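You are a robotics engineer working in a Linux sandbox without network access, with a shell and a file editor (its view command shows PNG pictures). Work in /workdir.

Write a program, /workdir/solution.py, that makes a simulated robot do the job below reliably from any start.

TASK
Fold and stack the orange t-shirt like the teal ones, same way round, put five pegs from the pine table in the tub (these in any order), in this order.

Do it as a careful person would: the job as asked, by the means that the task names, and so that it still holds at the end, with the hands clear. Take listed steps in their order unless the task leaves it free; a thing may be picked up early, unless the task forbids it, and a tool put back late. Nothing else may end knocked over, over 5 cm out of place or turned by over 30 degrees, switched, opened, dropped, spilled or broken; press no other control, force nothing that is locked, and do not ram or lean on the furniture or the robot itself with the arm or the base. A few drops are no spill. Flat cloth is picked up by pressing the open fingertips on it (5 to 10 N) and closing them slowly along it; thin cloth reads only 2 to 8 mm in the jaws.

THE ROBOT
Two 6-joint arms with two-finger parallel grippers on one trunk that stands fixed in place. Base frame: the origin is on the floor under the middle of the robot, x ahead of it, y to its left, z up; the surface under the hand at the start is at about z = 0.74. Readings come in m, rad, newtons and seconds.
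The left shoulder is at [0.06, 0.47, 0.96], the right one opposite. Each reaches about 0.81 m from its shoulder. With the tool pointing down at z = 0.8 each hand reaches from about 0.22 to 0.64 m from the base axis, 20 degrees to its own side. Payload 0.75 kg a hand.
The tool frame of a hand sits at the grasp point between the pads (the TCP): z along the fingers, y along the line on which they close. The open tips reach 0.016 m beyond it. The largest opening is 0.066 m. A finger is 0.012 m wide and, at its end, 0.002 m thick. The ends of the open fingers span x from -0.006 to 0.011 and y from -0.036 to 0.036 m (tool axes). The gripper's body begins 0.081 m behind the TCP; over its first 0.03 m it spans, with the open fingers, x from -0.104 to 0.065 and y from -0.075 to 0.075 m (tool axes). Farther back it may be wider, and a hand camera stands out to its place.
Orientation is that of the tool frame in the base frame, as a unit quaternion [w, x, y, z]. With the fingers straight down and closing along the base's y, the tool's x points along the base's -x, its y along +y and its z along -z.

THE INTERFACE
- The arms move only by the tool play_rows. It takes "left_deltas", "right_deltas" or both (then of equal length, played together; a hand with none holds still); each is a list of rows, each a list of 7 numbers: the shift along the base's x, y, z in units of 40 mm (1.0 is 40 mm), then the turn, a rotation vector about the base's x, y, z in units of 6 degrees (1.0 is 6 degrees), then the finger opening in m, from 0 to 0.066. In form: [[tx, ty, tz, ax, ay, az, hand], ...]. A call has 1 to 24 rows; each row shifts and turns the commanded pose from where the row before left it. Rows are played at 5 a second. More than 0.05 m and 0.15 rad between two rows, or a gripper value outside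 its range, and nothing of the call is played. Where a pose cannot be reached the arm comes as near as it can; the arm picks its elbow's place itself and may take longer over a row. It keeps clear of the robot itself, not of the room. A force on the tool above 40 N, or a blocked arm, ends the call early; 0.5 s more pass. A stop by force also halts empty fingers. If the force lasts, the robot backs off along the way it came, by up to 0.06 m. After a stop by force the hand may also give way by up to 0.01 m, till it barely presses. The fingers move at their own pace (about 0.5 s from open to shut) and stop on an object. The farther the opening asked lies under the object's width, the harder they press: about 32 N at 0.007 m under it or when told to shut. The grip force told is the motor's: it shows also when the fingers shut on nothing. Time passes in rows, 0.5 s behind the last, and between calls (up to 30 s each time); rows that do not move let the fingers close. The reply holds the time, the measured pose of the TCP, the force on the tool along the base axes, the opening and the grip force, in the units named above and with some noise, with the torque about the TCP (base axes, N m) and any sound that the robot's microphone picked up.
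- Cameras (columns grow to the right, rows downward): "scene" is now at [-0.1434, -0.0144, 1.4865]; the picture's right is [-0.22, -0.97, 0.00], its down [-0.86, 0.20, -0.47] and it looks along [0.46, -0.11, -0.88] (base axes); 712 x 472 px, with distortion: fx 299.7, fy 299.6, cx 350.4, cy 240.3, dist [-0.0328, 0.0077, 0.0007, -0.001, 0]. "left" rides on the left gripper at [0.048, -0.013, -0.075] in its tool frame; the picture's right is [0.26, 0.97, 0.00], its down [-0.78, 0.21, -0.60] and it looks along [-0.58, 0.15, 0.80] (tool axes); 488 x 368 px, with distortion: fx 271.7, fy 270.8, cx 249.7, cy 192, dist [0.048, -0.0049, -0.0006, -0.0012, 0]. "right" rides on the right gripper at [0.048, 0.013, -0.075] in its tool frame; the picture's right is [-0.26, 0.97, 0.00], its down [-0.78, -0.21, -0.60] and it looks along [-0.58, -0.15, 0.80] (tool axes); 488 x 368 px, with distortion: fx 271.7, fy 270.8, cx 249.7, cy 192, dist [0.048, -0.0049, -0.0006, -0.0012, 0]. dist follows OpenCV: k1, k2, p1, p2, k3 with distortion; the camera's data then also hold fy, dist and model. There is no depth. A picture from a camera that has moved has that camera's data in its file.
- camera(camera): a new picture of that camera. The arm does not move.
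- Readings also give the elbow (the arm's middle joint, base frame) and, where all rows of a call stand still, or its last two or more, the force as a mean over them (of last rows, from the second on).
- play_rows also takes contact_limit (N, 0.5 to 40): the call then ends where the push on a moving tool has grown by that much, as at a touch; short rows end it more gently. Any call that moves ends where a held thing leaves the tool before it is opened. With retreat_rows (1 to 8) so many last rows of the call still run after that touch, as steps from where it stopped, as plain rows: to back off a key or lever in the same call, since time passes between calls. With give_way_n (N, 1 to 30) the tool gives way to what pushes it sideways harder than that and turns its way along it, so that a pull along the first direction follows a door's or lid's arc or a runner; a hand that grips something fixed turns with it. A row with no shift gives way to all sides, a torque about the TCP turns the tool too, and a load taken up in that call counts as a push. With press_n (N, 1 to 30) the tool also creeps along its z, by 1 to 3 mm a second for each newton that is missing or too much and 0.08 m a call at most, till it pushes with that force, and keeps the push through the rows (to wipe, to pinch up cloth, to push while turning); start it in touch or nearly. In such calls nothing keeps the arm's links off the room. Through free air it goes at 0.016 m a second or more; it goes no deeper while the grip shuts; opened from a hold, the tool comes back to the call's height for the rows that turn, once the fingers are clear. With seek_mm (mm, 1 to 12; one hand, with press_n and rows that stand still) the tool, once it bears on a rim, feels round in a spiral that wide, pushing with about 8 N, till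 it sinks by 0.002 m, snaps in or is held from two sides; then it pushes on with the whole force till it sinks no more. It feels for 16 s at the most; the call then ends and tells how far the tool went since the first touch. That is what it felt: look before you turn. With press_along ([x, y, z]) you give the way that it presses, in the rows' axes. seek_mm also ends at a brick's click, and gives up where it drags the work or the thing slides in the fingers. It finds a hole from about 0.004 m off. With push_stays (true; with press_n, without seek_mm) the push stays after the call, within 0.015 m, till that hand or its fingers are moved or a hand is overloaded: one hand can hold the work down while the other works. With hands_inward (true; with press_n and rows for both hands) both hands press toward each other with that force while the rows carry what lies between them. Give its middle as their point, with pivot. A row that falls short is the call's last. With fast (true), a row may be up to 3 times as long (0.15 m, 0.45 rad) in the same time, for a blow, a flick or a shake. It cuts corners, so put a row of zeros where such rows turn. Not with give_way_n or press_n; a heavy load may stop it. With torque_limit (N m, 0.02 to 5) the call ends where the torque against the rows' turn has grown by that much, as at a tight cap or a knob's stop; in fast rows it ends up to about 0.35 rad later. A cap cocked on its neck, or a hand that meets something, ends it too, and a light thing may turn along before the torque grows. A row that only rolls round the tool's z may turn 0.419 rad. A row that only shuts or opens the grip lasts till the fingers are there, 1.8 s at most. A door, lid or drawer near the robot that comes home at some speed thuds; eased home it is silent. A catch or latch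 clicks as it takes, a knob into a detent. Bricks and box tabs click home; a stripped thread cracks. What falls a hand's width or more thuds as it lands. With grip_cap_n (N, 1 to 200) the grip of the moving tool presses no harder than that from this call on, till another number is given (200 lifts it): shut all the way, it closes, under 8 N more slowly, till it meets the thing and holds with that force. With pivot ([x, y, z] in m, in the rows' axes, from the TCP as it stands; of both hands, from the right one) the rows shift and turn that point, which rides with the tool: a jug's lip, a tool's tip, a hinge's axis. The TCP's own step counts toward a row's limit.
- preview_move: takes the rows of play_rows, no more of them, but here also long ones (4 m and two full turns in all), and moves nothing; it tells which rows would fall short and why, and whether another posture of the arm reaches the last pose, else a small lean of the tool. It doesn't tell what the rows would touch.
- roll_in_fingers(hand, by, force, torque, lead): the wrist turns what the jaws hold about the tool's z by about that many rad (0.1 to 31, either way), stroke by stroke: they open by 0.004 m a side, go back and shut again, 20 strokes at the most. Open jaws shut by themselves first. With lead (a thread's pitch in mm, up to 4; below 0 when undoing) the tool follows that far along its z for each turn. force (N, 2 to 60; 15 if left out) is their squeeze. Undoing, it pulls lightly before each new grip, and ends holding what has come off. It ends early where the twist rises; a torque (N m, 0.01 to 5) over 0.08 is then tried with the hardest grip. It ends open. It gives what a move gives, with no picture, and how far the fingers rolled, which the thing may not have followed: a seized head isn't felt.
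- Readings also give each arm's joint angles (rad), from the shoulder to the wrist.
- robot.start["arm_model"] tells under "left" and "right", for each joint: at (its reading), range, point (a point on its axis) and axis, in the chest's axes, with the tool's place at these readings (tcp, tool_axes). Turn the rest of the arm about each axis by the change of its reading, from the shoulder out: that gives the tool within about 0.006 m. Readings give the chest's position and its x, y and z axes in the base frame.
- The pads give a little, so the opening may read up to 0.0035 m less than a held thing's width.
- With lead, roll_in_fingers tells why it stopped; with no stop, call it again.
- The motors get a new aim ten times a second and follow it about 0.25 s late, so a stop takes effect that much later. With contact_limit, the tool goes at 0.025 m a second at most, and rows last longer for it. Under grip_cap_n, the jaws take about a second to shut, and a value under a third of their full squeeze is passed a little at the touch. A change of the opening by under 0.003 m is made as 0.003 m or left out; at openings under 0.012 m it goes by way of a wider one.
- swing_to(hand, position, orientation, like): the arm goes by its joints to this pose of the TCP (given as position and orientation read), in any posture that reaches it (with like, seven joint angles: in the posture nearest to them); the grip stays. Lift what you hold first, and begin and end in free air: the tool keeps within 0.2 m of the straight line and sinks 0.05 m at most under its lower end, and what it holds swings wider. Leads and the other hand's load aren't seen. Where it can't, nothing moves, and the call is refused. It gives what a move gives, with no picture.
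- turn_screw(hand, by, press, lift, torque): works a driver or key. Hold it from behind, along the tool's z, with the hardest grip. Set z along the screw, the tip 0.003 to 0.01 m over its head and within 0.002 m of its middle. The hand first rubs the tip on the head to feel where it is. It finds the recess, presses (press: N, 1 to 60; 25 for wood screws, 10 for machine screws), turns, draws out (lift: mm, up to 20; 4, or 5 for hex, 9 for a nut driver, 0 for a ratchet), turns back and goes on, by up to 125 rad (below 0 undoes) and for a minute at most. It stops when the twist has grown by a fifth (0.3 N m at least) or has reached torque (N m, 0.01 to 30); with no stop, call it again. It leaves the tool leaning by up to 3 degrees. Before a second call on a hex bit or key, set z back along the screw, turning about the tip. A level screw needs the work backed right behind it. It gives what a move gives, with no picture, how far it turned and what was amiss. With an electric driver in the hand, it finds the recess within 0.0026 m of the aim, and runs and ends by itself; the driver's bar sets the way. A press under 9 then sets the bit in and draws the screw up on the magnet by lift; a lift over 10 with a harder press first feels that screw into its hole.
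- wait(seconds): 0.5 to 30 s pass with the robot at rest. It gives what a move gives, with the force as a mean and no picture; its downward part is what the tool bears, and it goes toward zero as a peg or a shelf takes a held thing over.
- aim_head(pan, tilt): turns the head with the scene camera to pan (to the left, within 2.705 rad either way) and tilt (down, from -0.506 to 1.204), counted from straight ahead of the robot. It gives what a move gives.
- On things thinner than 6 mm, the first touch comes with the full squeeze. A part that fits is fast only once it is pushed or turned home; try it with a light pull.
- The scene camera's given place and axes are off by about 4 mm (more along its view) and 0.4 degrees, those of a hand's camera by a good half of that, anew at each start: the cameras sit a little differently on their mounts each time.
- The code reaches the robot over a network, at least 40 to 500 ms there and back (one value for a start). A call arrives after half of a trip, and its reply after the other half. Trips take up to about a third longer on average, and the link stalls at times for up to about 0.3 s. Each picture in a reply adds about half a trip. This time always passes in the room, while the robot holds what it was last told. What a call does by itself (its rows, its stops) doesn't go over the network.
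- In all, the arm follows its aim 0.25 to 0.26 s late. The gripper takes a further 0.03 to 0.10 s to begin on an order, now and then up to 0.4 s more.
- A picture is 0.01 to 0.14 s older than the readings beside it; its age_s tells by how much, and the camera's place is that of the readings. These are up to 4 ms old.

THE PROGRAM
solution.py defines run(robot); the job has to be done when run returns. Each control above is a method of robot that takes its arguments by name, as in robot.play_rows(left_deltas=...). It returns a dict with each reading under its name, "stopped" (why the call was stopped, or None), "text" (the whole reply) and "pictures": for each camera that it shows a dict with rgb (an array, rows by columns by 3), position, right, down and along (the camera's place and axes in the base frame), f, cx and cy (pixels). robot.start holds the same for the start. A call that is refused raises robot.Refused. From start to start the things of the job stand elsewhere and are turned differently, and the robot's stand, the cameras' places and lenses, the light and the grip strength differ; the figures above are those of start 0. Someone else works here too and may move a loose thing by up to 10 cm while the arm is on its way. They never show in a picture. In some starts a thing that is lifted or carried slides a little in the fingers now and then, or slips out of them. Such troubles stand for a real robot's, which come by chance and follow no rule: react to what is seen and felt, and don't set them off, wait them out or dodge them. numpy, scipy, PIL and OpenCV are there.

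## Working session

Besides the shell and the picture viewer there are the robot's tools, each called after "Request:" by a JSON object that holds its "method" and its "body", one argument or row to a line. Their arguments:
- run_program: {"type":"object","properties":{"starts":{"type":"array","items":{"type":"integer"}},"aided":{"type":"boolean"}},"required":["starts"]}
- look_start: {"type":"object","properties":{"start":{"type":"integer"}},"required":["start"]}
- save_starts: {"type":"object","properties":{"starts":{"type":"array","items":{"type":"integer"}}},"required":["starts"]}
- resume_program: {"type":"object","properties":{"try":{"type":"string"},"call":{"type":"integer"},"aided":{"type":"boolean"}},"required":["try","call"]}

Start 0 reads:
time_s: 0.0
left_position: [0.3359, 0.1143, 1.0504]
left_orientation: [-0.003, 0.0, 1.0, 0.006]
left_contact_force: [-0.3, 0.6, 0.2]
left_torque: [-0.05, -0.03, -0.01]
left_opening: 0.0659
left_gripper_force: 0.0
left_joint angles: [0.911, 0.332, 0.0, 1.154, 0.0, 1.672, 0.911]
left_elbow: [0.154, 0.3482, 1.2239]
right_position: [0.3257, -0.1389, 1.0597]
right_orientation: [-0.003, 0.0, 1.0, -0.004]
right_contact_force: [-0.1, 0.6, 0.5]
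right_torque: [-0.03, 0.0, -0.04]
right_opening: 0.0659
right_gripper_force: 0.0
right_joint angles: [0.894, 0.236, 0.0, 1.264, 0.0, 1.655, 0.894]
right_elbow: [0.14, -0.3701, 1.2381]
chest position: [0.0, -0.0001, 0.96]
chest axes: [[1.0, -0.0004, 0.0], [0.0004, 1.0, 0.0], [0.0, 0.0, 1.0]]
head pan, tilt: [-0.223, 1.077]
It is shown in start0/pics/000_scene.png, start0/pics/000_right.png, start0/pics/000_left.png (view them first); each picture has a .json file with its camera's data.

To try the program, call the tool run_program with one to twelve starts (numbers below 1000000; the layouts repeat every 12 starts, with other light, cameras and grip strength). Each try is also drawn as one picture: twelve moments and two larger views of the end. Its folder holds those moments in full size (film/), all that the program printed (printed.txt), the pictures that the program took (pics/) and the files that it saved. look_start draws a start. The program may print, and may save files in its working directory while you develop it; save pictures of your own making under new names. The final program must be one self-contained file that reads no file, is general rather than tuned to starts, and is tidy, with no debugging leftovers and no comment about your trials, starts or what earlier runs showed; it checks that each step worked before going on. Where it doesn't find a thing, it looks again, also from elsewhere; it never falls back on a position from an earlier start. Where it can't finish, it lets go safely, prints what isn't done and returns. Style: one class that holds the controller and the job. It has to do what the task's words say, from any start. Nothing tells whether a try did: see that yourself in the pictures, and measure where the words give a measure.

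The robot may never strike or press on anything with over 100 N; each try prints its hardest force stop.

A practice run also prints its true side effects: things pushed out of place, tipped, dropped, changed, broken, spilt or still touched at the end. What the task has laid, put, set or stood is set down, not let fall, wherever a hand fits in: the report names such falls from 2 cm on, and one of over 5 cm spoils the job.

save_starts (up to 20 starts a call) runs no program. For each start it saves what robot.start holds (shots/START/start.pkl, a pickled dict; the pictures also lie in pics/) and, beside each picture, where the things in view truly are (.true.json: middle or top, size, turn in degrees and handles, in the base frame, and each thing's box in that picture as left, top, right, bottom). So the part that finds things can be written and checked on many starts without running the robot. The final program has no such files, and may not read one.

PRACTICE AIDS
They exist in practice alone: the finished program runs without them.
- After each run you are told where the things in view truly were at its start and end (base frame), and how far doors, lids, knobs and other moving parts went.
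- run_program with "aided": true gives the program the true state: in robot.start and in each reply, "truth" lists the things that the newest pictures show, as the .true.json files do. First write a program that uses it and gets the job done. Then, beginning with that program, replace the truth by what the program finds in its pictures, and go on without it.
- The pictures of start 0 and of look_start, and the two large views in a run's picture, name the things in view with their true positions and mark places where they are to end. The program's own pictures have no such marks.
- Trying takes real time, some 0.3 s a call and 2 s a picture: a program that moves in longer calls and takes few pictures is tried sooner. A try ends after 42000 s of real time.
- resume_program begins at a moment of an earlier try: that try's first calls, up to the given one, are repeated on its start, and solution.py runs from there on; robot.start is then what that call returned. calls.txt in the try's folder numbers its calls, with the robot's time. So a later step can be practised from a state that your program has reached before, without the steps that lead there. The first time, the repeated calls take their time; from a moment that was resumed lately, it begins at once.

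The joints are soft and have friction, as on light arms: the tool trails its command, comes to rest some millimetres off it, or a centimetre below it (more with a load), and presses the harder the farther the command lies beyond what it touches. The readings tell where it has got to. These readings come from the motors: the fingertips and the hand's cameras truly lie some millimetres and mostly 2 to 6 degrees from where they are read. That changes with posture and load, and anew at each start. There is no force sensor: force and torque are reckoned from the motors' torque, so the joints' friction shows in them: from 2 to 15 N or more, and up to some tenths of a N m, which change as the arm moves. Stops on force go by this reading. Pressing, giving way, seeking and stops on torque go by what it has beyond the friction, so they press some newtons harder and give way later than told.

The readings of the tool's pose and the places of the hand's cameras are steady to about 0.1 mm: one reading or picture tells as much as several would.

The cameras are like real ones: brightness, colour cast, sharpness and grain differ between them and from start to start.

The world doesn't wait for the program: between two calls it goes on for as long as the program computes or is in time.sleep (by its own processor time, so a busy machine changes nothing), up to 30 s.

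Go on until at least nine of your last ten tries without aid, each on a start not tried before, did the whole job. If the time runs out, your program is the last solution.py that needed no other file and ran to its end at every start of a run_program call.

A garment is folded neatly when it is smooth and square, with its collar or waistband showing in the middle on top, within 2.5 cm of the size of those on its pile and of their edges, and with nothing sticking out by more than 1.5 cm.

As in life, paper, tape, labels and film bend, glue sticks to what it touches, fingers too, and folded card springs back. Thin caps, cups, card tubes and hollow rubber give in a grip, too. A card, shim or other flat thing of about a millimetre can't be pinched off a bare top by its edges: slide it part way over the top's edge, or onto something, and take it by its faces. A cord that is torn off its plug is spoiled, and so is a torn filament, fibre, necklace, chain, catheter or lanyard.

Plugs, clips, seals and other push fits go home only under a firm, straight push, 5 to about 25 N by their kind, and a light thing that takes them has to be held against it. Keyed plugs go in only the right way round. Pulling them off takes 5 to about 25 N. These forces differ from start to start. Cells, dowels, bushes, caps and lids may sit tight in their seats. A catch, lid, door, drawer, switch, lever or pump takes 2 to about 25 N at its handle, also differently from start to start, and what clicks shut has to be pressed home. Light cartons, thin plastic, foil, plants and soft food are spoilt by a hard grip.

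```bash
cd /workdir; ls -laR . | head -50; cat start0/pics/*.json; nproc; free -g; python3 -c "import cv2, scipy, numpy; print(cv2.__version__, scipy.__version__, numpy.__version__)"; python3 --version; pip list 2>/dev/null
```

```text
.:
total 16
drwxr-xr-x  4 agent agent 4096 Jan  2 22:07 .
drwxr-xr-x 22 root  root  4096 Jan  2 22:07 ..
drwxr-xr-x  2 agent agent 4096 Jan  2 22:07 pics
drwxr-xr-x  3 agent agent 4096 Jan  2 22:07 start0

./pics:
total 8
drwxr-xr-x 2 agent agent 4096 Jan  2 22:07 .
drwxr-xr-x 4 agent agent 4096 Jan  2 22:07 ..

./start0:
total 12
drwxr-xr-x 3 agent agent 4096 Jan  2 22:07 .
drwxr-xr-x 4 agent agent 4096 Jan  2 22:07 ..
drwxr-xr-x 2 agent agent 4096 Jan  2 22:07 pics

./start0/pics:
total 876
drwxr-xr-x 2 agent agent   4096 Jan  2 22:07 .
drwxr-xr-x 3 agent agent   4096 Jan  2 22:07 ..
-rw-r--r-- 1 agent agent    276 Jan  1  1970 000_left.json
-rw-r--r-- 1 agent agent 227710 Jan  1  1970 000_left.png
-rw-r--r-- 1 agent agent    280 Jan  1  1970 000_right.json
-rw-r--r-- 1 agent agent 206534 Jan  1  1970 000_right.png
-rw-r--r-- 1 agent agent    278 Jan  1  1970 000_scene.json
-rw-r--r-- 1 agent agent 435452 Jan  1  1970 000_scene.png
{"position": [0.2877, 0.1009, 1.124], "right": [-0.2553, 0.9667, 0.0137], "down": [0.7799, 0.1975, 0.5939], "along": [0.5715, 0.1624, -0.8045], "f": 271.7, "cx": 249.7, "cy": 192.0, "fy": 270.8, "dist": [0.048, -0.0049, -0.0006, -0.0012, 0], "model": "radial", "age_s": 0.096}{"position": [0.2791, -0.1259, 1.1353], "right": [0.2572, 0.9663, -0.0096], "down": [0.7787, -0.2014, 0.5942], "along": [0.5723, -0.1603, -0.8043], "f": 271.7, "cx": 249.7, "cy": 192.0, "fy": 270.8, "dist": [0.048, -0.0049, -0.0006, -0.0012, 0], "model": "radial", "age_s": 0.096}{"position": [-0.1434, -0.0144, 1.4865], "right": [-0.2221,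 -0.975, 0.0], "down": [-0.8586, 0.1955, -0.4739], "along": [0.4621, -0.1052, -0.8806], "f": 299.7, "cx": 350.4, "cy": 240.3, "fy": 299.6, "dist": [-0.0328, 0.0077, 0.0007, -0.001, 0], "model": "radial", "age_s": 0.068}2
               total        used        free      shared  buff/cache   available
Mem:               3           0           3           0           0           3
Swap:              0           0           0
4.12.0 1.16.1 2.3.5
Python 3.13.15
```

View /workdir/start0/pics/000_scene.png

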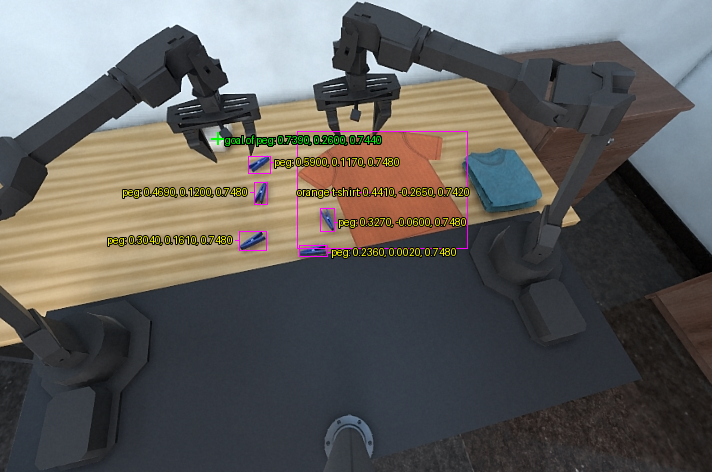

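View /workdir/start0/pics/000_right.png

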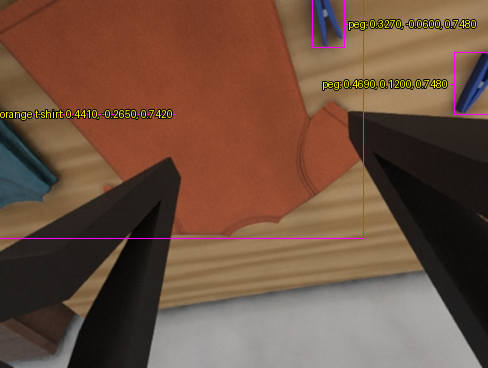

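View /workdir/start0/pics/000_left.png

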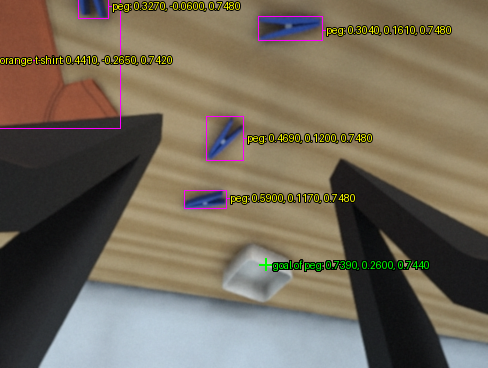

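Request:
{"method": "save_starts", "body": {
  "starts": [0,1,2,3,4,5,6,7,8,9,10,11,12,13,14,15,16,17,18,19]
}}

```text
shots/0: start.pkl, pics/000_scene.true.json, pics/000_right.true.json, pics/000_left.true.json
shots/1: start.pkl, pics/000_scene.true.json, pics/000_right.true.json, pics/000_left.true.json
shots/2: start.pkl, pics/000_scene.true.json, pics/000_right.true.json, pics/000_left.true.json
shots/3: start.pkl, pics/000_scene.true.json, pics/000_right.true.json, pics/000_left.true.json
shots/4: start.pkl, pics/000_scene.true.json, pics/000_right.true.json, pics/000_left.true.json
shots/5: start.pkl, pics/000_scene.true.json, pics/000_right.true.json, pics/000_left.true.json
shots/6: start.pkl, pics/000_scene.true.json, pics/000_right.true.json, pics/000_left.true.json
shots/7: start.pkl, pics/000_scene.true.json, pics/000_right.true.json, pics/000_left.true.json
shots/8: start.pkl, pics/000_scene.true.json, pics/000_right.true.json, pics/000_left.true.json
shots/9: start.pkl, pics/000_scene.true.json, pics/000_right.true.json, pics/000_left.true.json
shots/10: start.pkl, pics/000_scene.true.json, pics/000_right.true.json, pics/000_left.true.json
shots/11: start.pkl, pics/000_scene.true.json, pics/000_right.true.json, pics/000_left.true.json
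shots/12: start.pkl, pics/000_scene.true.json, pics/000_right.true.json, pics/000_left.true.json
shots/13: start.pkl, pics/000_scene.true.json, pics/000_right.true.json, pics/000_left.true.json
shots/14: start.pkl, pics/000_scene.true.json, pics/000_right.true.json, pics/000_left.true.json
shots/15: start.pkl, pics/000_scene.true.json, pics/000_right.true.json, pics/000_left.true.json
shots/16: start.pkl, pics/000_scene.true.json, pics/000_right.true.json, pics/000_left.true.json
shots/17: start.pkl, pics/000_scene.true.json, pics/000_right.true.json, pics/000_left.true.json
shots/18: start.pkl, pics/000_scene.true.json, pics/000_right.true.json, pics/000_left.true.json
shots/19: start.pkl, pics/000_scene.true.json, pics/000_right.true.json, pics/000_left.true.json
```

```bash
cd /workdir; ls shots/0 shots/0/pics; cat shots/0/pics/000_scene.true.json; echo; python3 -c "
import pickle
d=pickle.load(open('shots/0/start.pkl','rb'))
for k,v in d.items():
    if k=='pictures':
        for c,p in v.items(): print(c,{a:(b if a!='rgb' else b.shape) for a,b in p.items()})
    else: print(k,repr(v))
"
python3 -c "
import cv2,numpy as np
for n,rng in enumerate([range(0,6),range(6,12),range(12,18)]):
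    ims=[cv2.imread(f'shots/{i}/pics/000_scene.png') for i in rng]
    ims=[cv2.resize(i,(712,472)) for i in ims]
    cv2.imwrite(f'/tmp/m{n}.png',np.vstack([np.hstack(ims[j:j+2]) for j in (0,2,4)]))
"
```

```text
shots/0:
pics
start.pkl

shots/0/pics:
000_left.json
000_left.png
000_left.true.json
000_right.json
000_right.png
000_right.true.json
000_scene.json
000_scene.png
000_scene.true.json
{"time_s": 0.0, "things": [{"name": "orange t-shirt", "centre": [0.441, -0.265, 0.742], "corners": [[0.228, -0.454, 0.742], [0.582, -0.504, 0.743], [0.529, -0.001, 0.743], [0.193, -0.123, 0.742]], "top_z": 0.747, "own_corners": [[0.228, -0.454, 0.742], [0.193, -0.123, 0.742], [0.529, -0.001, 0.743], [0.582, -0.504, 0.743]], "lies_open": 1.0, "neck": [0.643, -0.243, 0.742], "box": [297, 131, 467, 248]}, {"name": "peg", "centre": [0.304, 0.161, 0.748], "size": [0.072, 0.022, 0.016], "yaw": 112.0, "tilt": 0, "foot_top_z": [0.74, 0.756], "box": [239, 231, 266, 250]}, {"name": "peg tub", "top": [0.739, 0.26, 0.744], "size": [0.104, 0.104], "yaw": 75.0}, {"name": "peg", "centre": [0.327, -0.06, 0.748], "size": [0.072, 0.022, 0.016], "yaw": -169.0, "tilt": 0, "foot_top_z": [0.74, 0.756], "box": [320, 208, 334, 231]}, {"name": "peg", "centre": [0.59, 0.117, 0.748], "size": [0.072, 0.022, 0.016], "yaw": -60.0, "tilt": 0, "foot_top_z": [0.74, 0.756], "box": [248, 156, 270, 173]}, {"name": "peg", "centre": [0.236, 0.002, 0.748], "size": [0.072, 0.022, 0.016], "yaw": 89.0, "tilt": 0, "foot_top_z": [0.74, 0.756], "box": [299, 245, 327, 256]}, {"name": "peg", "centre": [0.469, 0.12, 0.748], "size": [0.072, 0.022, 0.016], "yaw": -23.0, "tilt": 0, "foot_top_z": [0.74, 0.756], "box": [254, 182, 267, 204]}]}
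stopped None
text 'time_s: 0.0\nleft_position: [0.3359, 0.1143, 1.0504]\nleft_orientation: [-0.003, 0.0, 1.0, 0.006]\nleft_contact_force: [-0.3, 0.6, 0.2]\nleft_torque: [-0.05, -0.03, -0.01]\nleft_opening: 0.0659\nleft_gripper_force: 0.0\nleft_joint angles: [0.911, 0.332, 0.0, 1.154, 0.0, 1.672, 0.911]\nleft_elbow: [0.154, 0.3482, 1.2239]\nright_position: [0.3257, -0.1389, 1.0597]\nright_orientation: [-0.003, 0.0, 1.0, -0.004]\nright_contact_force: [-0.1, 0.6, 0.5]\nright_torque: [-0.03, 0.0, -0.04]\nright_opening: 0.0659\nright_gripper_force: 0.0\nright_joint angles: [0.894, 0.236, 0.0, 1.264, 0.0, 1.655, 0.894]\nright_elbow: [0.14, -0.3701, 1.2381]\nchest position: [0.0, -0.0001, 0.96]\nchest axes: [[1.0, -0.0004, 0.0], [0.0004, 1.0, 0.0], [0.0, 0.0, 1.0]]\nhead pan, tilt: [-0.223, 1.077]'
time_s 0.0
left_position [0.3359, 0.1143, 1.0504]
left_orientation [-0.003, 0.0, 1.0, 0.006]
left_contact_force [-0.3, 0.6, 0.2]
left_torque [-0.05, -0.03, -0.01]
left_opening 0.0659
left_gripper_force 0.0
left_joint angles [0.911, 0.332, 0.0, 1.154, 0.0, 1.672, 0.911]
left_elbow [0.154, 0.3482, 1.2239]
right_position [0.3257, -0.1389, 1.0597]
right_orientation [-0.003, 0.0, 1.0, -0.004]
right_contact_force [-0.1, 0.6, 0.5]
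right_torque [-0.03, 0.0, -0.04]
right_opening 0.0659
right_gripper_force 0.0
right_joint angles [0.894, 0.236, 0.0, 1.264, 0.0, 1.655, 0.894]
right_elbow [0.14, -0.3701, 1.2381]
chest position [0.0, -0.0001, 0.96]
chest axes [[1.0, -0.0004, 0.0], [0.0004, 1.0, 0.0], [0.0, 0.0, 1.0]]
head pan, tilt [-0.223, 1.077]
scene {'position': array([-0.1434, -0.0144,  1.4865]), 'right': array([-0.2221, -0.975 ,  0.    ]), 'down': array([-0.8586,  0.1955, -0.4739]), 'along': array([ 0.4621, -0.1052, -0.8806]), 'f': 299.7, 'cx': 350.4, 'cy': 240.3, 'fy': 299.6, 'dist': array([-0.0328,  0.0077,  0.0007, -0.001 ,  0.    ]), 'model': 'radial', 'age_s': 0.068, 'rgb': (472, 712, 3)}
right {'position': array([ 0.2791, -0.1259,  1.1353]), 'right': array([ 0.2572,  0.9663, -0.0096]), 'down': array([ 0.7787, -0.2014,  0.5942]), 'along': array([ 0.5723, -0.1603, -0.8043]), 'f': 271.7, 'cx': 249.7, 'cy': 192.0, 'fy': 270.8, 'dist': array([ 0.048 , -0.0049, -0.0006, -0.0012,  0.    ]), 'model': 'radial', 'age_s': 0.096, 'rgb': (368, 488, 3)}
left {'position': array([0.2877, 0.1009, 1.124 ]), 'right': array([-0.2553,  0.9667,  0.0137]), 'down': array([0.7799, 0.1975, 0.5939]), 'along': array([ 0.5715,  0.1624, -0.8045]), 'f': 271.7, 'cx': 249.7, 'cy': 192.0, 'fy': 270.8, 'dist': array([ 0.048 , -0.0049, -0.0006, -0.0012,  0.    ]), 'model': 'radial', 'age_s': 0.096, 'rgb': (368, 488, 3)}
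arm_model {'left': {'at': [0.91159, 0.33144, 0.0, 1.15279, -0.00052, 1.67203, 0.91054], 'range': [[-3.05433, 3.05433], [-1.81514, 1.22173], [0.0, 0.0], [0.03491, 3.10669], [-3.05433, 3.05433], [-1.8326, 2.19911], [-3.05433, 3.05433]], 'point': [[0.06, 0.47, -0.048], [0.06, 0.47, 0.0], [0.06, 0.47, 0.0], [0.1543, 0.3483, 0.2643], [0.2763, 0.1908, 0.2816], [0.3373, 0.1121, 0.2902], [0.3364, 0.1133, 0.1855]], 'axis': [[0.0, 0.0, -1.0], [0.7905, 0.6125, 0.0], [0.0, 0.0, 0.0], [0.7905, 0.6125, 0.0], [-0.6102, 0.7875, -0.0865], [0.7905, 0.6125, 0.0005], [0.0086, -0.0119, 0.9999]], 'slides': [False, False, False, False, False, False, False], 'tcp': [0.3357, 0.1144, 0.0905], 'tool_axes': [[-1.0, 0.0001, 0.0078], [0.0002, 0.9999, 0.0119], [-0.0078, 0.0119, -0.9999]]}, 'right': {'at': [0.89431, 0.2351, 0.0, 1.26362, 0.00035, 1.6544, 0.89361], 'range': [[-3.05433, 3.05433], [-1.81514, 1.22173], [0.0, 0.0], [0.03491, 3.10669], [-3.05433, 3.05433], [-1.8326, 2.19911], [-3.05433, 3.05433]], 'point': [[0.06, -0.47, -0.0481], [0.06, -0.47, 0.0], [0.06, -0.47, 0.0], [0.14, -0.3704, 0.2779], [0.2649, -0.2148, 0.2923], [0.3273, -0.137, 0.2995], [0.3265, -0.138, 0.1948]], 'axis': [[0.0, 0.0, 1.0], [-0.7798, 0.626, 0.0], [0.0, 0.0, 0.0], [-0.7798, 0.626, 0.0], [0.6244, 0.7778, 0.072], [-0.7798, 0.626, 0.0003], [-0.0075, -0.0088, -0.9999]], 'slides': [False, False, False, False, False, False, False], 'tcp': [0.3259, -0.1388, 0.0998], 'tool_axes': [[-1.0, 0.0001, 0.0067], [0.0001, 1.0, -0.0088], [-0.0067, -0.0088, -0.9999]]}}
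```

View /tmp/m0.png

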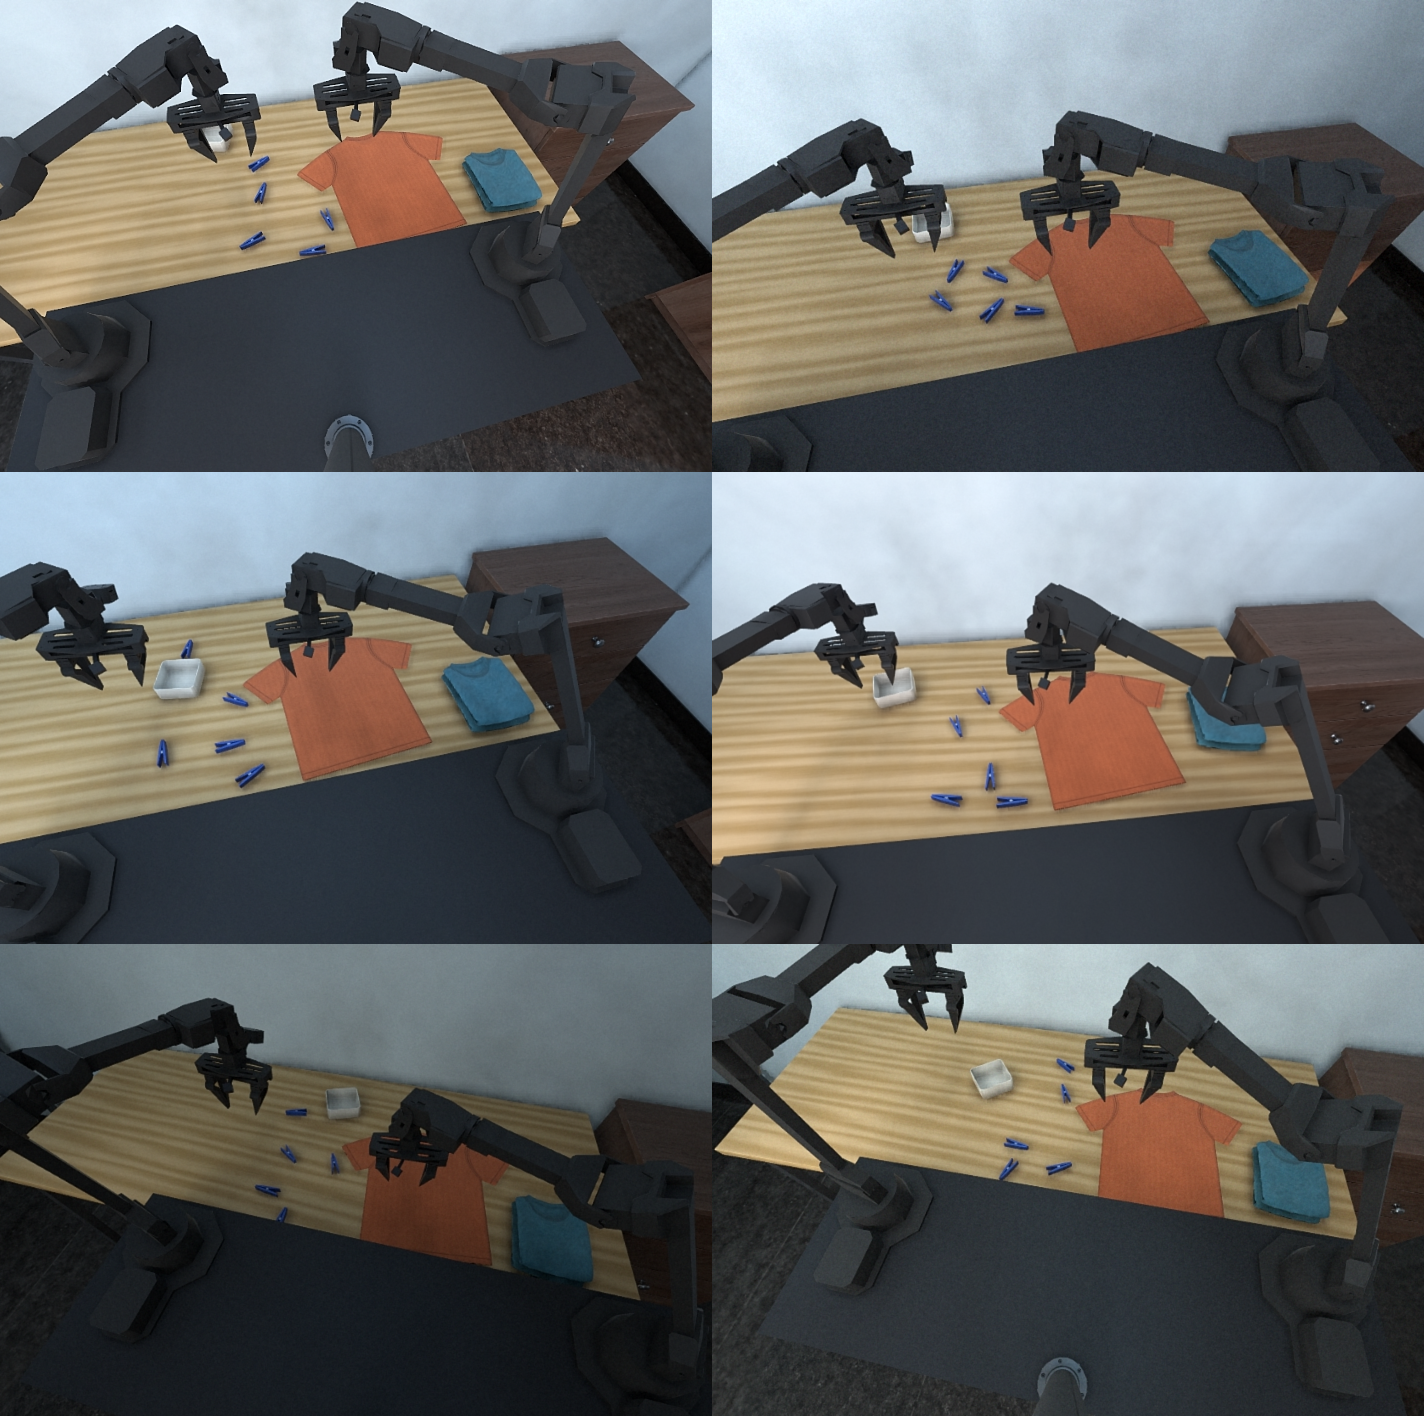

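View /tmp/m1.png

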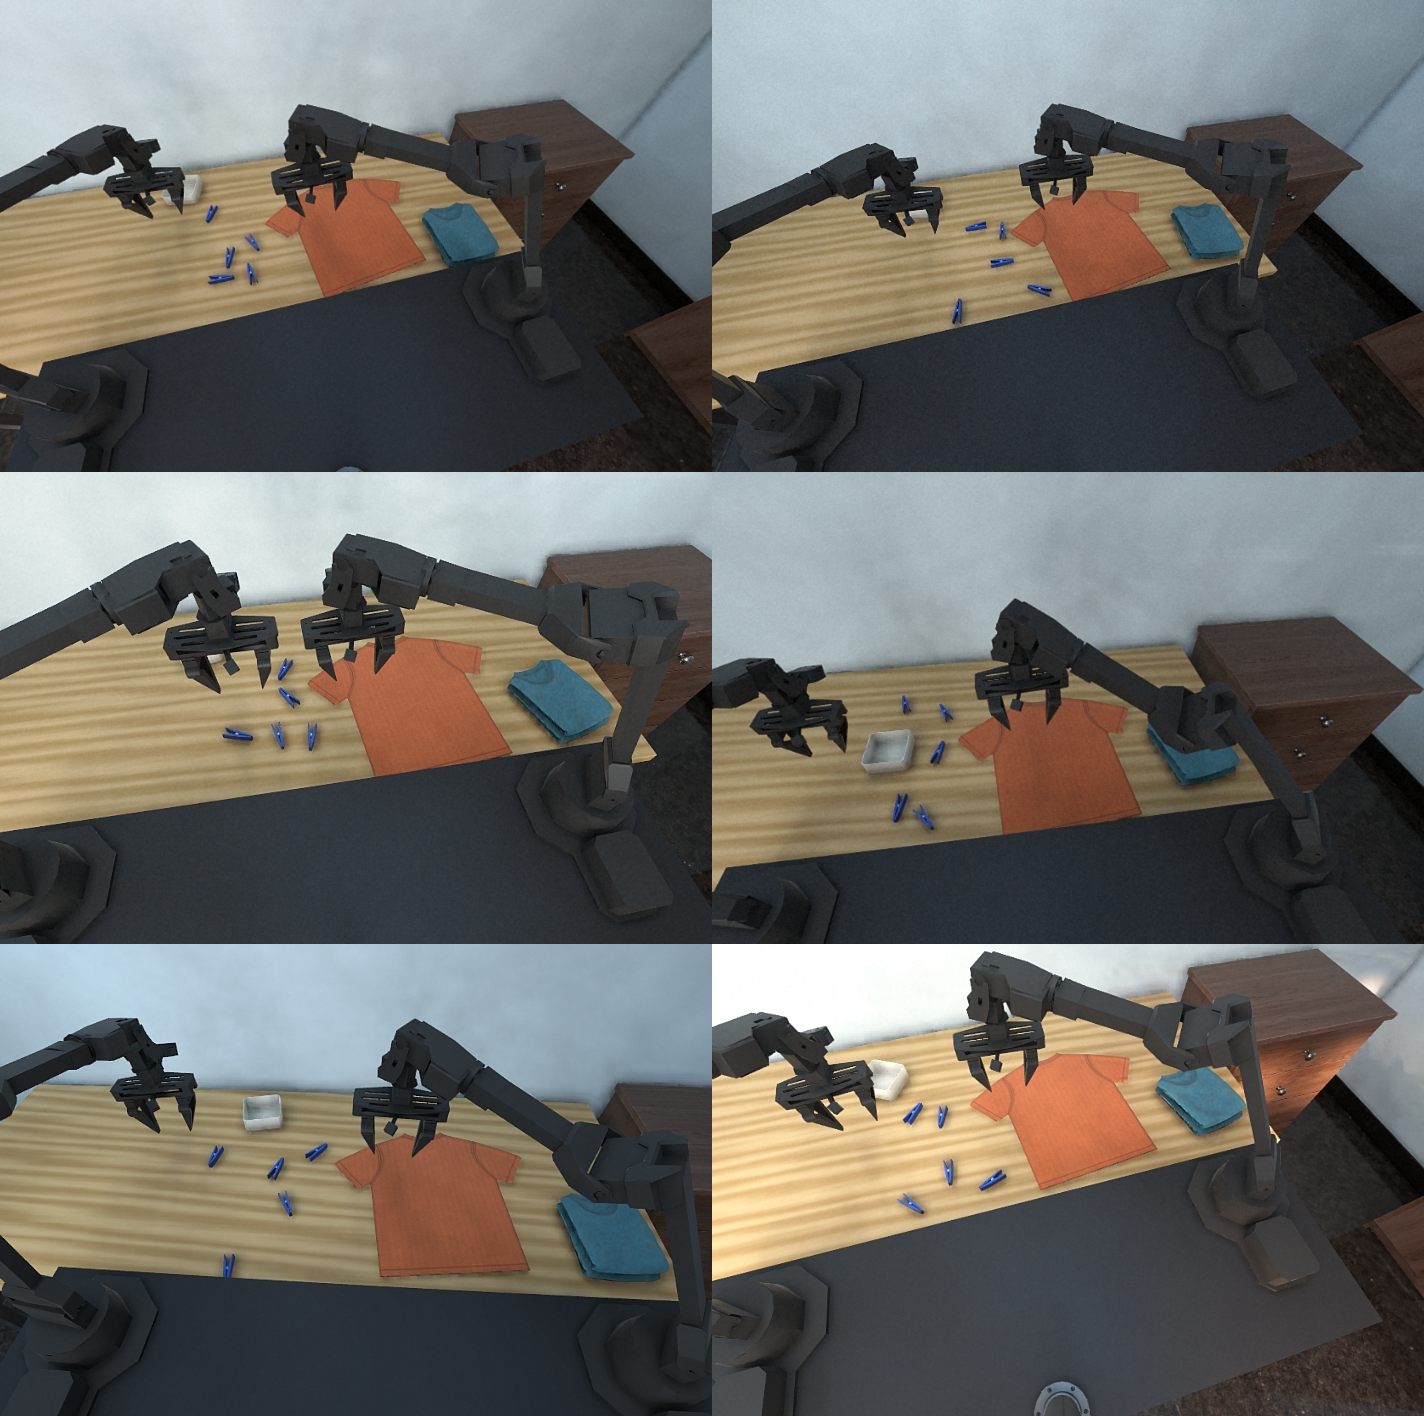

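```bash
cd /workdir; python3 -c "
import json,pickle
for i in range(20):
    print('==',i)
    seen=set()
    for c in ['scene','left','right']:
        t=json.load(open(f'shots/{i}/pics/000_{c}.true.json'))
        for x in t['things']:
            x.pop('box',None)
            s=json.dumps(x)
            if s in seen: continue
            seen.add(s)
            if x['name']=='peg': print('  peg',x['centre'],x['yaw'],x['size'],end=';')
            else: print('\n ',x)
    d=pickle.load(open(f'shots/{i}/start.pkl','rb'))
    print('\n ',d['left_position'],d['right_position'],d['chest position'],d['head pan, tilt'],d['pictures']['scene']['position'],d['pictures']['scene']['f'],d['pictures']['scene']['rgb'].shape,d['pictures']['left']['f'],d['pictures']['left']['rgb'].shape, d['arm_model']['left']['point'][1])
    if i==12: break
"
```

```text
== 0

  {'name': 'orange t-shirt', 'centre': [0.441, -0.265, 0.742], 'corners': [[0.228, -0.454, 0.742], [0.582, -0.504, 0.743], [0.529, -0.001, 0.743], [0.193, -0.123, 0.742]], 'top_z': 0.747, 'own_corners': [[0.228, -0.454, 0.742], [0.193, -0.123, 0.742], [0.529, -0.001, 0.743], [0.582, -0.504, 0.743]], 'lies_open': 1.0, 'neck': [0.643, -0.243, 0.742]}
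  peg [0.304, 0.161, 0.748] 112.0 [0.072, 0.022, 0.016];
  {'name': 'peg tub', 'top': [0.739, 0.26, 0.744], 'size': [0.104, 0.104], 'yaw': 75.0}
  peg [0.327, -0.06, 0.748] -169.0 [0.072, 0.022, 0.016];  peg [0.59, 0.117, 0.748] -60.0 [0.072, 0.022, 0.016];  peg [0.236, 0.002, 0.748] 89.0 [0.072, 0.022, 0.016];  peg [0.469, 0.12, 0.748] -23.0 [0.072, 0.022, 0.016];
  [0.3359, 0.1143, 1.0504] [0.3257, -0.1389, 1.0597] [0.0, -0.0001, 0.96] [-0.223, 1.077] [-0.1434 -0.0144  1.4865] 299.7 (472, 712, 3) 271.7 (368, 488, 3) [0.06, 0.47, 0.0]
== 1

  {'name': 'orange t-shirt', 'centre': [0.441, -0.264, 0.742], 'corners': [[0.228, -0.454, 0.742], [0.582, -0.503, 0.743], [0.529, -0.001, 0.743], [0.193, -0.123, 0.742]], 'top_z': 0.747, 'own_corners': [[0.228, -0.454, 0.742], [0.193, -0.123, 0.742], [0.529, -0.001, 0.743], [0.582, -0.503, 0.743]], 'lies_open': 1.0, 'neck': [0.643, -0.243, 0.742]}
  peg [0.417, 0.182, 0.748] -141.0 [0.072, 0.022, 0.016];
  {'name': 'peg tub', 'top': [0.699, 0.211, 0.744], 'size': [0.104, 0.104], 'yaw': -175.0}
  peg [0.51, 0.152, 0.748] 153.0 [0.072, 0.022, 0.016];  peg [0.346, -0.03, 0.748] -105.0 [0.072, 0.022, 0.016];  peg [0.472, 0.042, 0.748] -131.0 [0.072, 0.022, 0.016];  peg [0.368, 0.058, 0.748] -47.0 [0.072, 0.022, 0.016];
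  [0.3215, 0.1489, 1.054] [0.2703, -0.1057, 1.0615] [0.0, 0.0, 0.9599] [-0.202, 0.815] [-0.1279 -0.0163  1.5058] 354.3 (472, 712, 3) 271.7 (368, 488, 3) [0.06, 0.47, 0.0]
== 2

  {'name': 'orange t-shirt', 'centre': [0.473, -0.121, 0.742], 'corners': [[0.259, -0.31, 0.742], [0.612, -0.361, 0.743], [0.562, 0.141, 0.743], [0.226, 0.021, 0.742]], 'top_z': 0.748, 'own_corners': [[0.259, -0.31, 0.742], [0.226, 0.021, 0.742], [0.562, 0.141, 0.743], [0.612, -0.361, 0.743]], 'lies_open': 1.0, 'neck': [0.675, -0.101, 0.742]}
  peg [0.371, 0.347, 0.748] 4.0 [0.072, 0.022, 0.016];
  {'name': 'peg tub', 'top': [0.597, 0.313, 0.744], 'size': [0.104, 0.104], 'yaw': -99.0}
  peg [0.732, 0.305, 0.748] -12.0 [0.072, 0.022, 0.016];  peg [0.358, 0.184, 0.748] -87.0 [0.072, 0.022, 0.016];  peg [0.265, 0.138, 0.748] -62.0 [0.072, 0.022, 0.016];  peg [0.496, 0.165, 0.748] -126.0 [0.072, 0.022, 0.016];
  {'name': 'tub', 'centre': [0.597, 0.313, 0.762], 'size': [0.11, 0.11, 0.045], 'yaw': -99.0, 'tilt': 0, 'foot_top_z': [0.74, 0.785]}

  [0.3515, 0.2999, 1.0292] [0.3506, -0.0445, 0.987] [-0.0, -0.0, 0.9598] [-0.215, 0.951] [-0.1353 -0.0156  1.4952] 349.1 (472, 712, 3) 271.7 (368, 488, 3) [0.06, 0.47, 0.0]
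== 3

  {'name': 'orange t-shirt', 'centre': [0.506, -0.167, 0.742], 'corners': [[0.296, -0.361, 0.742], [0.65, -0.404, 0.743], [0.59, 0.097, 0.743], [0.256, -0.03, 0.742]], 'top_z': 0.748, 'own_corners': [[0.296, -0.361, 0.742], [0.256, -0.03, 0.742], [0.59, 0.097, 0.743], [0.65, -0.404, 0.743]], 'lies_open': 1.0, 'neck': [0.707, -0.143, 0.742]}
  peg [0.361, 0.118, 0.748] 0.0 [0.072, 0.022, 0.016];
  {'name': 'peg tub', 'top': [0.693, 0.413, 0.744], 'size': [0.104, 0.104], 'yaw': 105.0}
  peg [0.285, 0.066, 0.748] -93.0 [0.072, 0.022, 0.016];  peg [0.308, 0.221, 0.748] 75.0 [0.072, 0.022, 0.016];  peg [0.645, 0.145, 0.748] -155.0 [0.072, 0.022, 0.016];  peg [0.531, 0.215, 0.748] -158.0 [0.072, 0.022, 0.016];
  {'name': 'tub', 'centre': [0.693, 0.413, 0.762], 'size': [0.11, 0.11, 0.045], 'yaw': 105.0, 'tilt': 0, 'foot_top_z': [0.74, 0.785]}

  [0.4815, 0.3378, 0.9842] [0.351, -0.0427, 1.0256] [0.0001, 0.0, 0.9599] [-0.106, 0.834] [-0.1276 -0.0083  1.5042] 355.6 (472, 712, 3) 271.7 (368, 488, 3) [0.06, 0.47, 0.0]
== 4

  {'name': 'orange t-shirt', 'centre': [0.441, -0.064, 0.742], 'corners': [[0.228, -0.254, 0.742], [0.582, -0.303, 0.743], [0.529, 0.199, 0.743], [0.193, 0.077, 0.742]], 'top_z': 0.747, 'own_corners': [[0.228, -0.254, 0.742], [0.193, 0.077, 0.742], [0.529, 0.199, 0.743], [0.582, -0.303, 0.743]], 'lies_open': 1.0, 'neck': [0.643, -0.043, 0.742]}
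  peg [0.445, 0.352, 0.748] -130.0 [0.072, 0.022, 0.016];
  {'name': 'peg tub', 'top': [0.696, 0.247, 0.744], 'size': [0.104, 0.104], 'yaw': -69.0}
  peg [0.225, 0.296, 0.748] -3.0 [0.072, 0.022, 0.016];  peg [0.305, 0.368, 0.748] 87.0 [0.072, 0.022, 0.016];  peg [0.444, 0.209, 0.748] 23.0 [0.072, 0.022, 0.016];  peg [0.63, 0.395, 0.748] 106.0 [0.072, 0.022, 0.016];
  {'name': 'folded teal t-shirt', 'centre': [0.336, -0.394, 0.771], 'size': [0.189, 0.229, 0.021], 'yaw': -93.0, 'tilt': 0, 'foot_top_z': [0.761, 0.782]}

  {'name': 'folded teal t-shirt', 'centre': [0.334, -0.393, 0.75], 'size': [0.189, 0.229, 0.021], 'yaw': -95.0, 'tilt': 0, 'foot_top_z': [0.738, 0.762]}

  [0.3465, 0.3797, 1.0187] [0.289, 0.003, 0.9452] [0.0001, -0.0, 0.96] [0.229, 0.948] [-0.1354  0.0167  1.4955] 317.7 (472, 712, 3) 271.7 (368, 488, 3) [0.06, 0.47, 0.0]
== 5

  {'name': 'orange t-shirt', 'centre': [0.43, -0.168, 0.742], 'corners': [[0.209, -0.348, 0.742], [0.56, -0.412, 0.743], [0.529, 0.091, 0.743], [0.189, -0.016, 0.742]], 'top_z': 0.748, 'own_corners': [[0.209, -0.348, 0.742], [0.189, -0.016, 0.742], [0.529, 0.091, 0.743], [0.56, -0.412, 0.743]], 'lies_open': 1.0, 'neck': [0.632, -0.155, 0.742]}
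  peg [0.568, 0.142, 0.748] 24.0 [0.072, 0.022, 0.016];
  {'name': 'peg tub', 'top': [0.572, 0.384, 0.744], 'size': [0.104, 0.104], 'yaw': 38.0}
  peg [0.341, 0.242, 0.748] -97.0 [0.072, 0.022, 0.016];  peg [0.289, 0.104, 0.748] -61.0 [0.072, 0.022, 0.016];  peg [0.696, 0.165, 0.748] 57.0 [0.072, 0.022, 0.016];  peg [0.255, 0.244, 0.748] 159.0 [0.072, 0.022, 0.016];
  {'name': 'tub', 'centre': [0.572, 0.384, 0.762], 'size': [0.11, 0.11, 0.045], 'yaw': 38.0, 'tilt': 0, 'foot_top_z': [0.74, 0.785]}

  [0.412, 0.3867, 1.0688] [0.2891, -0.0219, 1.0541] [0.0, -0.0001, 0.9601] [0.188, 1.079] [-0.1431  0.0122  1.4863] 306.5 (472, 712, 3) 271.7 (368, 488, 3) [0.06, 0.47, 0.0]
== 6

  {'name': 'orange t-shirt', 'centre': [0.47, -0.166, 0.742], 'corners': [[0.266, -0.365, 0.742], [0.621, -0.399, 0.743], [0.545, 0.1, 0.742], [0.216, -0.036, 0.742]], 'top_z': 0.75, 'own_corners': [[0.266, -0.365, 0.742], [0.216, -0.036, 0.742], [0.545, 0.1, 0.742], [0.621, -0.399, 0.743]], 'lies_open': 1.0, 'neck': [0.67, -0.136, 0.742]}
  peg [0.349, 0.16, 0.748] 10.0 [0.072, 0.022, 0.016];
  {'name': 'peg tub', 'top': [0.754, 0.379, 0.744], 'size': [0.104, 0.104], 'yaw': -99.0}
  peg [0.421, 0.223, 0.748] 171.0 [0.072, 0.022, 0.016];  peg [0.351, 0.246, 0.748] -96.0 [0.072, 0.022, 0.016];  peg [0.622, 0.283, 0.748] 161.0 [0.072, 0.022, 0.016];  peg [0.461, 0.147, 0.748] -156.0 [0.072, 0.022, 0.016];
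  {'name': 'tub', 'centre': [0.754, 0.379, 0.762], 'size': [0.11, 0.11, 0.045], 'yaw': -99.0, 'tilt': 0, 'foot_top_z': [0.74, 0.785]}

  [0.4183, 0.2951, 0.9903] [0.2844, -0.0572, 1.0435] [-0.0001, -0.0002, 0.9598] [-0.25, 0.937] [-0.1352 -0.0182  1.4962] 290.8 (472, 712, 3) 271.7 (368, 488, 3) [0.06, 0.47, 0.0]
== 7

  {'name': 'orange t-shirt', 'centre': [0.456, -0.265, 0.742], 'corners': [[0.253, -0.466, 0.742], [0.609, -0.497, 0.743], [0.53, 0.002, 0.743], [0.201, -0.137, 0.742]], 'top_z': 0.749, 'own_corners': [[0.253, -0.466, 0.742], [0.201, -0.137, 0.742], [0.53, 0.002, 0.743], [0.609, -0.497, 0.743]], 'lies_open': 1.0, 'neck': [0.656, -0.234, 0.742]}
  peg [0.279, -0.047, 0.748] 59.0 [0.072, 0.022, 0.016];
  {'name': 'peg tub', 'top': [0.727, 0.302, 0.744], 'size': [0.104, 0.104], 'yaw': -100.0}
  peg [0.403, 0.048, 0.748] -93.0 [0.072, 0.022, 0.016];  peg [0.268, 0.188, 0.748] -10.0 [0.072, 0.022, 0.016];  peg [0.536, 0.031, 0.748] -4.0 [0.072, 0.022, 0.016];  peg [0.574, 0.121, 0.748] 94.0 [0.072, 0.022, 0.016];
  {'name': 'tub', 'centre': [0.727, 0.302, 0.762], 'size': [0.11, 0.11, 0.045], 'yaw': -100.0, 'tilt': 0, 'foot_top_z': [0.74, 0.785]}

  [0.364, 0.207, 0.9978] [0.3319, -0.1236, 1.0416] [-0.0, -0.0, 0.9601] [-0.244, 0.908] [-0.1334 -0.0183  1.4985] 284.8 (472, 712, 3) 271.7 (368, 488, 3) [0.06, 0.47, 0.0]
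== 8

  {'name': 'orange t-shirt', 'centre': [0.441, -0.265, 0.742], 'corners': [[0.228, -0.454, 0.742], [0.582, -0.504, 0.743], [0.529, -0.001, 0.743], [0.193, -0.123, 0.742]], 'top_z': 0.747, 'own_corners': [[0.228, -0.454, 0.742], [0.193, -0.123, 0.742], [0.529, -0.001, 0.743], [0.582, -0.504, 0.743]], 'lies_open': 1.0, 'neck': [0.643, -0.243, 0.742]}
  peg [0.479, 0.058, 0.748] 35.0 [0.072, 0.022, 0.016];
  {'name': 'peg tub', 'top': [0.687, 0.298, 0.744], 'size': [0.104, 0.104], 'yaw': 105.0}
  peg [0.379, 0.184, 0.748] -112.0 [0.072, 0.022, 0.016];  peg [0.361, 0.087, 0.748] -169.0 [0.072, 0.022, 0.016];  peg [0.577, 0.062, 0.748] 154.0 [0.072, 0.022, 0.016];  peg [0.347, 0.01, 0.748] 170.0 [0.072, 0.022, 0.016];
  [0.2699, 0.1067, 1.0599] [0.2788, -0.0799, 1.0441] [0.0001, 0.0001, 0.96] [-0.159, 0.934] [-0.1336 -0.0117  1.4966] 365.6 (472, 712, 3) 271.7 (368, 488, 3) [0.06, 0.47, 0.0]
== 9

  {'name': 'orange t-shirt', 'centre': [0.441, -0.065, 0.742], 'corners': [[0.228, -0.254, 0.742], [0.582, -0.304, 0.743], [0.529, 0.199, 0.743], [0.193, 0.077, 0.742]], 'top_z': 0.747, 'own_corners': [[0.228, -0.254, 0.742], [0.193, 0.077, 0.742], [0.529, 0.199, 0.743], [0.582, -0.304, 0.743]], 'lies_open': 1.0, 'neck': [0.643, -0.043, 0.742]}
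  peg [0.477, 0.252, 0.748] -14.0 [0.072, 0.022, 0.016];
  {'name': 'peg tub', 'top': [0.485, 0.381, 0.744], 'size': [0.104, 0.104], 'yaw': 180.0}
  peg [0.682, 0.378, 0.748] 17.0 [0.072, 0.022, 0.016];  peg [0.317, 0.33, 0.748] 176.0 [0.072, 0.022, 0.016];  peg [0.281, 0.264, 0.748] -143.0 [0.072, 0.022, 0.016];  peg [0.63, 0.251, 0.748] 26.0 [0.072, 0.022, 0.016];
  {'name': 'tub', 'centre': [0.485, 0.381, 0.762], 'size': [0.11, 0.11, 0.045], 'yaw': 180.0, 'tilt': 0, 'foot_top_z': [0.74, 0.785]}

  [0.3425, 0.4075, 0.9689] [0.2905, 0.0043, 1.0489] [-0.0, -0.0, 0.9601] [-0.138, 0.82] [-0.1273 -0.0111  1.5054] 343.5 (472, 712, 3) 271.7 (368, 488, 3) [0.06, 0.47, 0.0]
== 10

  {'name': 'orange t-shirt', 'centre': [0.488, -0.175, 0.742], 'corners': [[0.275, -0.364, 0.742], [0.628, -0.414, 0.743], [0.576, 0.088, 0.743], [0.24, -0.033, 0.742]], 'top_z': 0.748, 'own_corners': [[0.275, -0.364, 0.742], [0.24, -0.033, 0.742], [0.576, 0.088, 0.743], [0.628, -0.414, 0.743]], 'lies_open': 1.0, 'neck': [0.69, -0.153, 0.742]}
  peg [0.234, 0.299, 0.748] -171.0 [0.072, 0.022, 0.016];
  {'name': 'peg tub', 'top': [0.745, 0.326, 0.744], 'size': [0.104, 0.104], 'yaw': 103.0}
  peg [0.57, 0.427, 0.748] 174.0 [0.072, 0.022, 0.016];  peg [0.42, 0.201, 0.748] -153.0 [0.072, 0.022, 0.016];  peg [0.536, 0.246, 0.748] -16.0 [0.072, 0.022, 0.016];  peg [0.606, 0.146, 0.748] -41.0 [0.072, 0.022, 0.016];
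  {'name': 'tub', 'centre': [0.745, 0.326, 0.762], 'size': [0.11, 0.11, 0.045], 'yaw': 103.0, 'tilt': 0, 'foot_top_z': [0.74, 0.785]}

  [0.4347, 0.4086, 0.9865] [0.3522, -0.042, 1.0315] [0.0003, 0.0001, 0.96] [0.065, 0.88] [-0.1297  0.0051  1.5007] 376.9 (472, 712, 3) 271.7 (368, 488, 3) [0.06, 0.47, 0.0]
== 11

  {'name': 'orange t-shirt', 'centre': [0.491, -0.215, 0.742], 'corners': [[0.278, -0.404, 0.742], [0.632, -0.454, 0.743], [0.579, 0.048, 0.743], [0.243, -0.073, 0.742]], 'top_z': 0.747, 'own_corners': [[0.278, -0.404, 0.742], [0.243, -0.073, 0.742], [0.579, 0.048, 0.743], [0.632, -0.454, 0.743]], 'lies_open': 1.0, 'neck': [0.693, -0.193, 0.742]}
  peg [0.353, 0.138, 0.748] 177.0 [0.072, 0.022, 0.016];
  {'name': 'peg tub', 'top': [0.721, 0.288, 0.744], 'size': [0.104, 0.104], 'yaw': -30.0}
  peg [0.286, 0.235, 0.748] -139.0 [0.072, 0.022, 0.016];  peg [0.578, 0.211, 0.748] -39.0 [0.072, 0.022, 0.016];  peg [0.542, 0.136, 0.748] 166.0 [0.072, 0.022, 0.016];  peg [0.299, 0.037, 0.748] 115.0 [0.072, 0.022, 0.016];
  {'name': 'tub', 'centre': [0.721, 0.288, 0.762], 'size': [0.11, 0.11, 0.045], 'yaw': -30.0, 'tilt': 0, 'foot_top_z': [0.74, 0.785]}

  [0.3722, 0.2557, 0.9782] [0.3506, -0.0521, 1.0132] [0.0, 0.0001, 0.96] [-0.279, 1.073] [-0.144  -0.018   1.4867] 334.0 (472, 712, 3) 271.7 (368, 488, 3) [0.06, 0.47, 0.0]
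== 12

  {'name': 'orange t-shirt', 'centre': [0.441, -0.265, 0.742], 'corners': [[0.228, -0.454, 0.742], [0.582, -0.504, 0.743], [0.529, -0.001, 0.743], [0.193, -0.123, 0.742]], 'top_z': 0.747, 'own_corners': [[0.228, -0.454, 0.742], [0.193, -0.123, 0.742], [0.529, -0.001, 0.743], [0.582, -0.504, 0.743]], 'lies_open': 1.0, 'neck': [0.643, -0.243, 0.742]}
  peg [0.304, 0.161, 0.748] 112.0 [0.072, 0.022, 0.016];
  {'name': 'peg tub', 'top': [0.739, 0.26, 0.744], 'size': [0.104, 0.104], 'yaw': 75.0}
  peg [0.327, -0.06, 0.748] -169.0 [0.072, 0.022, 0.016];  peg [0.59, 0.117, 0.748] -60.0 [0.072, 0.022, 0.016];  peg [0.236, 0.002, 0.748] 89.0 [0.072, 0.022, 0.016];  peg [0.469, 0.12, 0.748] -23.0 [0.072, 0.022, 0.016];
  {'name': 'tub', 'centre': [0.739, 0.26, 0.762], 'size': [0.11, 0.11, 0.045], 'yaw': 75.0, 'tilt': 0, 'foot_top_z': [0.74, 0.785]}

  [0.3718, 0.1917, 1.0002] [0.3734, -0.1883, 1.0156] [0.0002, -0.0001, 0.9598] [-0.176, 0.899] [-0.1318 -0.0134  1.4991] 304.6 (472, 712, 3) 271.7 (368, 488, 3) [0.06, 0.47, 0.0]
```

Request:
{"method": "look_start", "body": {
  "start": 2
}}

```text
time_s: 0.0
left_position: [0.3515, 0.2999, 1.0292]
left_orientation: [-0.004, 0.0, 1.0, 0.003]
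left_contact_force: [0.7, -0.5, 0.6]
left_torque: [0.01, -0.06, 0.01]
left_opening: 0.066
left_gripper_force: 0.1
left_joint angles: [0.529, -0.061, 0.0, 1.747, 0.0, 1.466, 0.527]
left_elbow: [0.0949, 0.4488, 1.2629]
right_position: [0.3506, -0.0445, 0.987]
right_orientation: [-0.005, -0.001, 1.0, -0.007]
right_contact_force: [-1.3, -2.4, -1.3]
right_torque: [0.08, -0.03, 0.02]
right_opening: 0.066
right_gripper_force: 0.1
right_joint angles: [0.97, 0.602, 0.0, 0.925, 0.002, 1.632, 0.969]
right_elbow: [0.184, -0.2891, 1.1728]
chest position: [-0.0, -0.0, 0.9598]
chest axes: [[1.0, 0.0, 0.0], [0.0, 1.0, 0.0], [0.0, 0.0, 1.0]]
head pan, tilt: [-0.215, 0.951]
pictures: runs/002_start2/pics/000_scene.png, runs/002_start2/pics/000_right.png, runs/002_start2/pics/000_left.png
```

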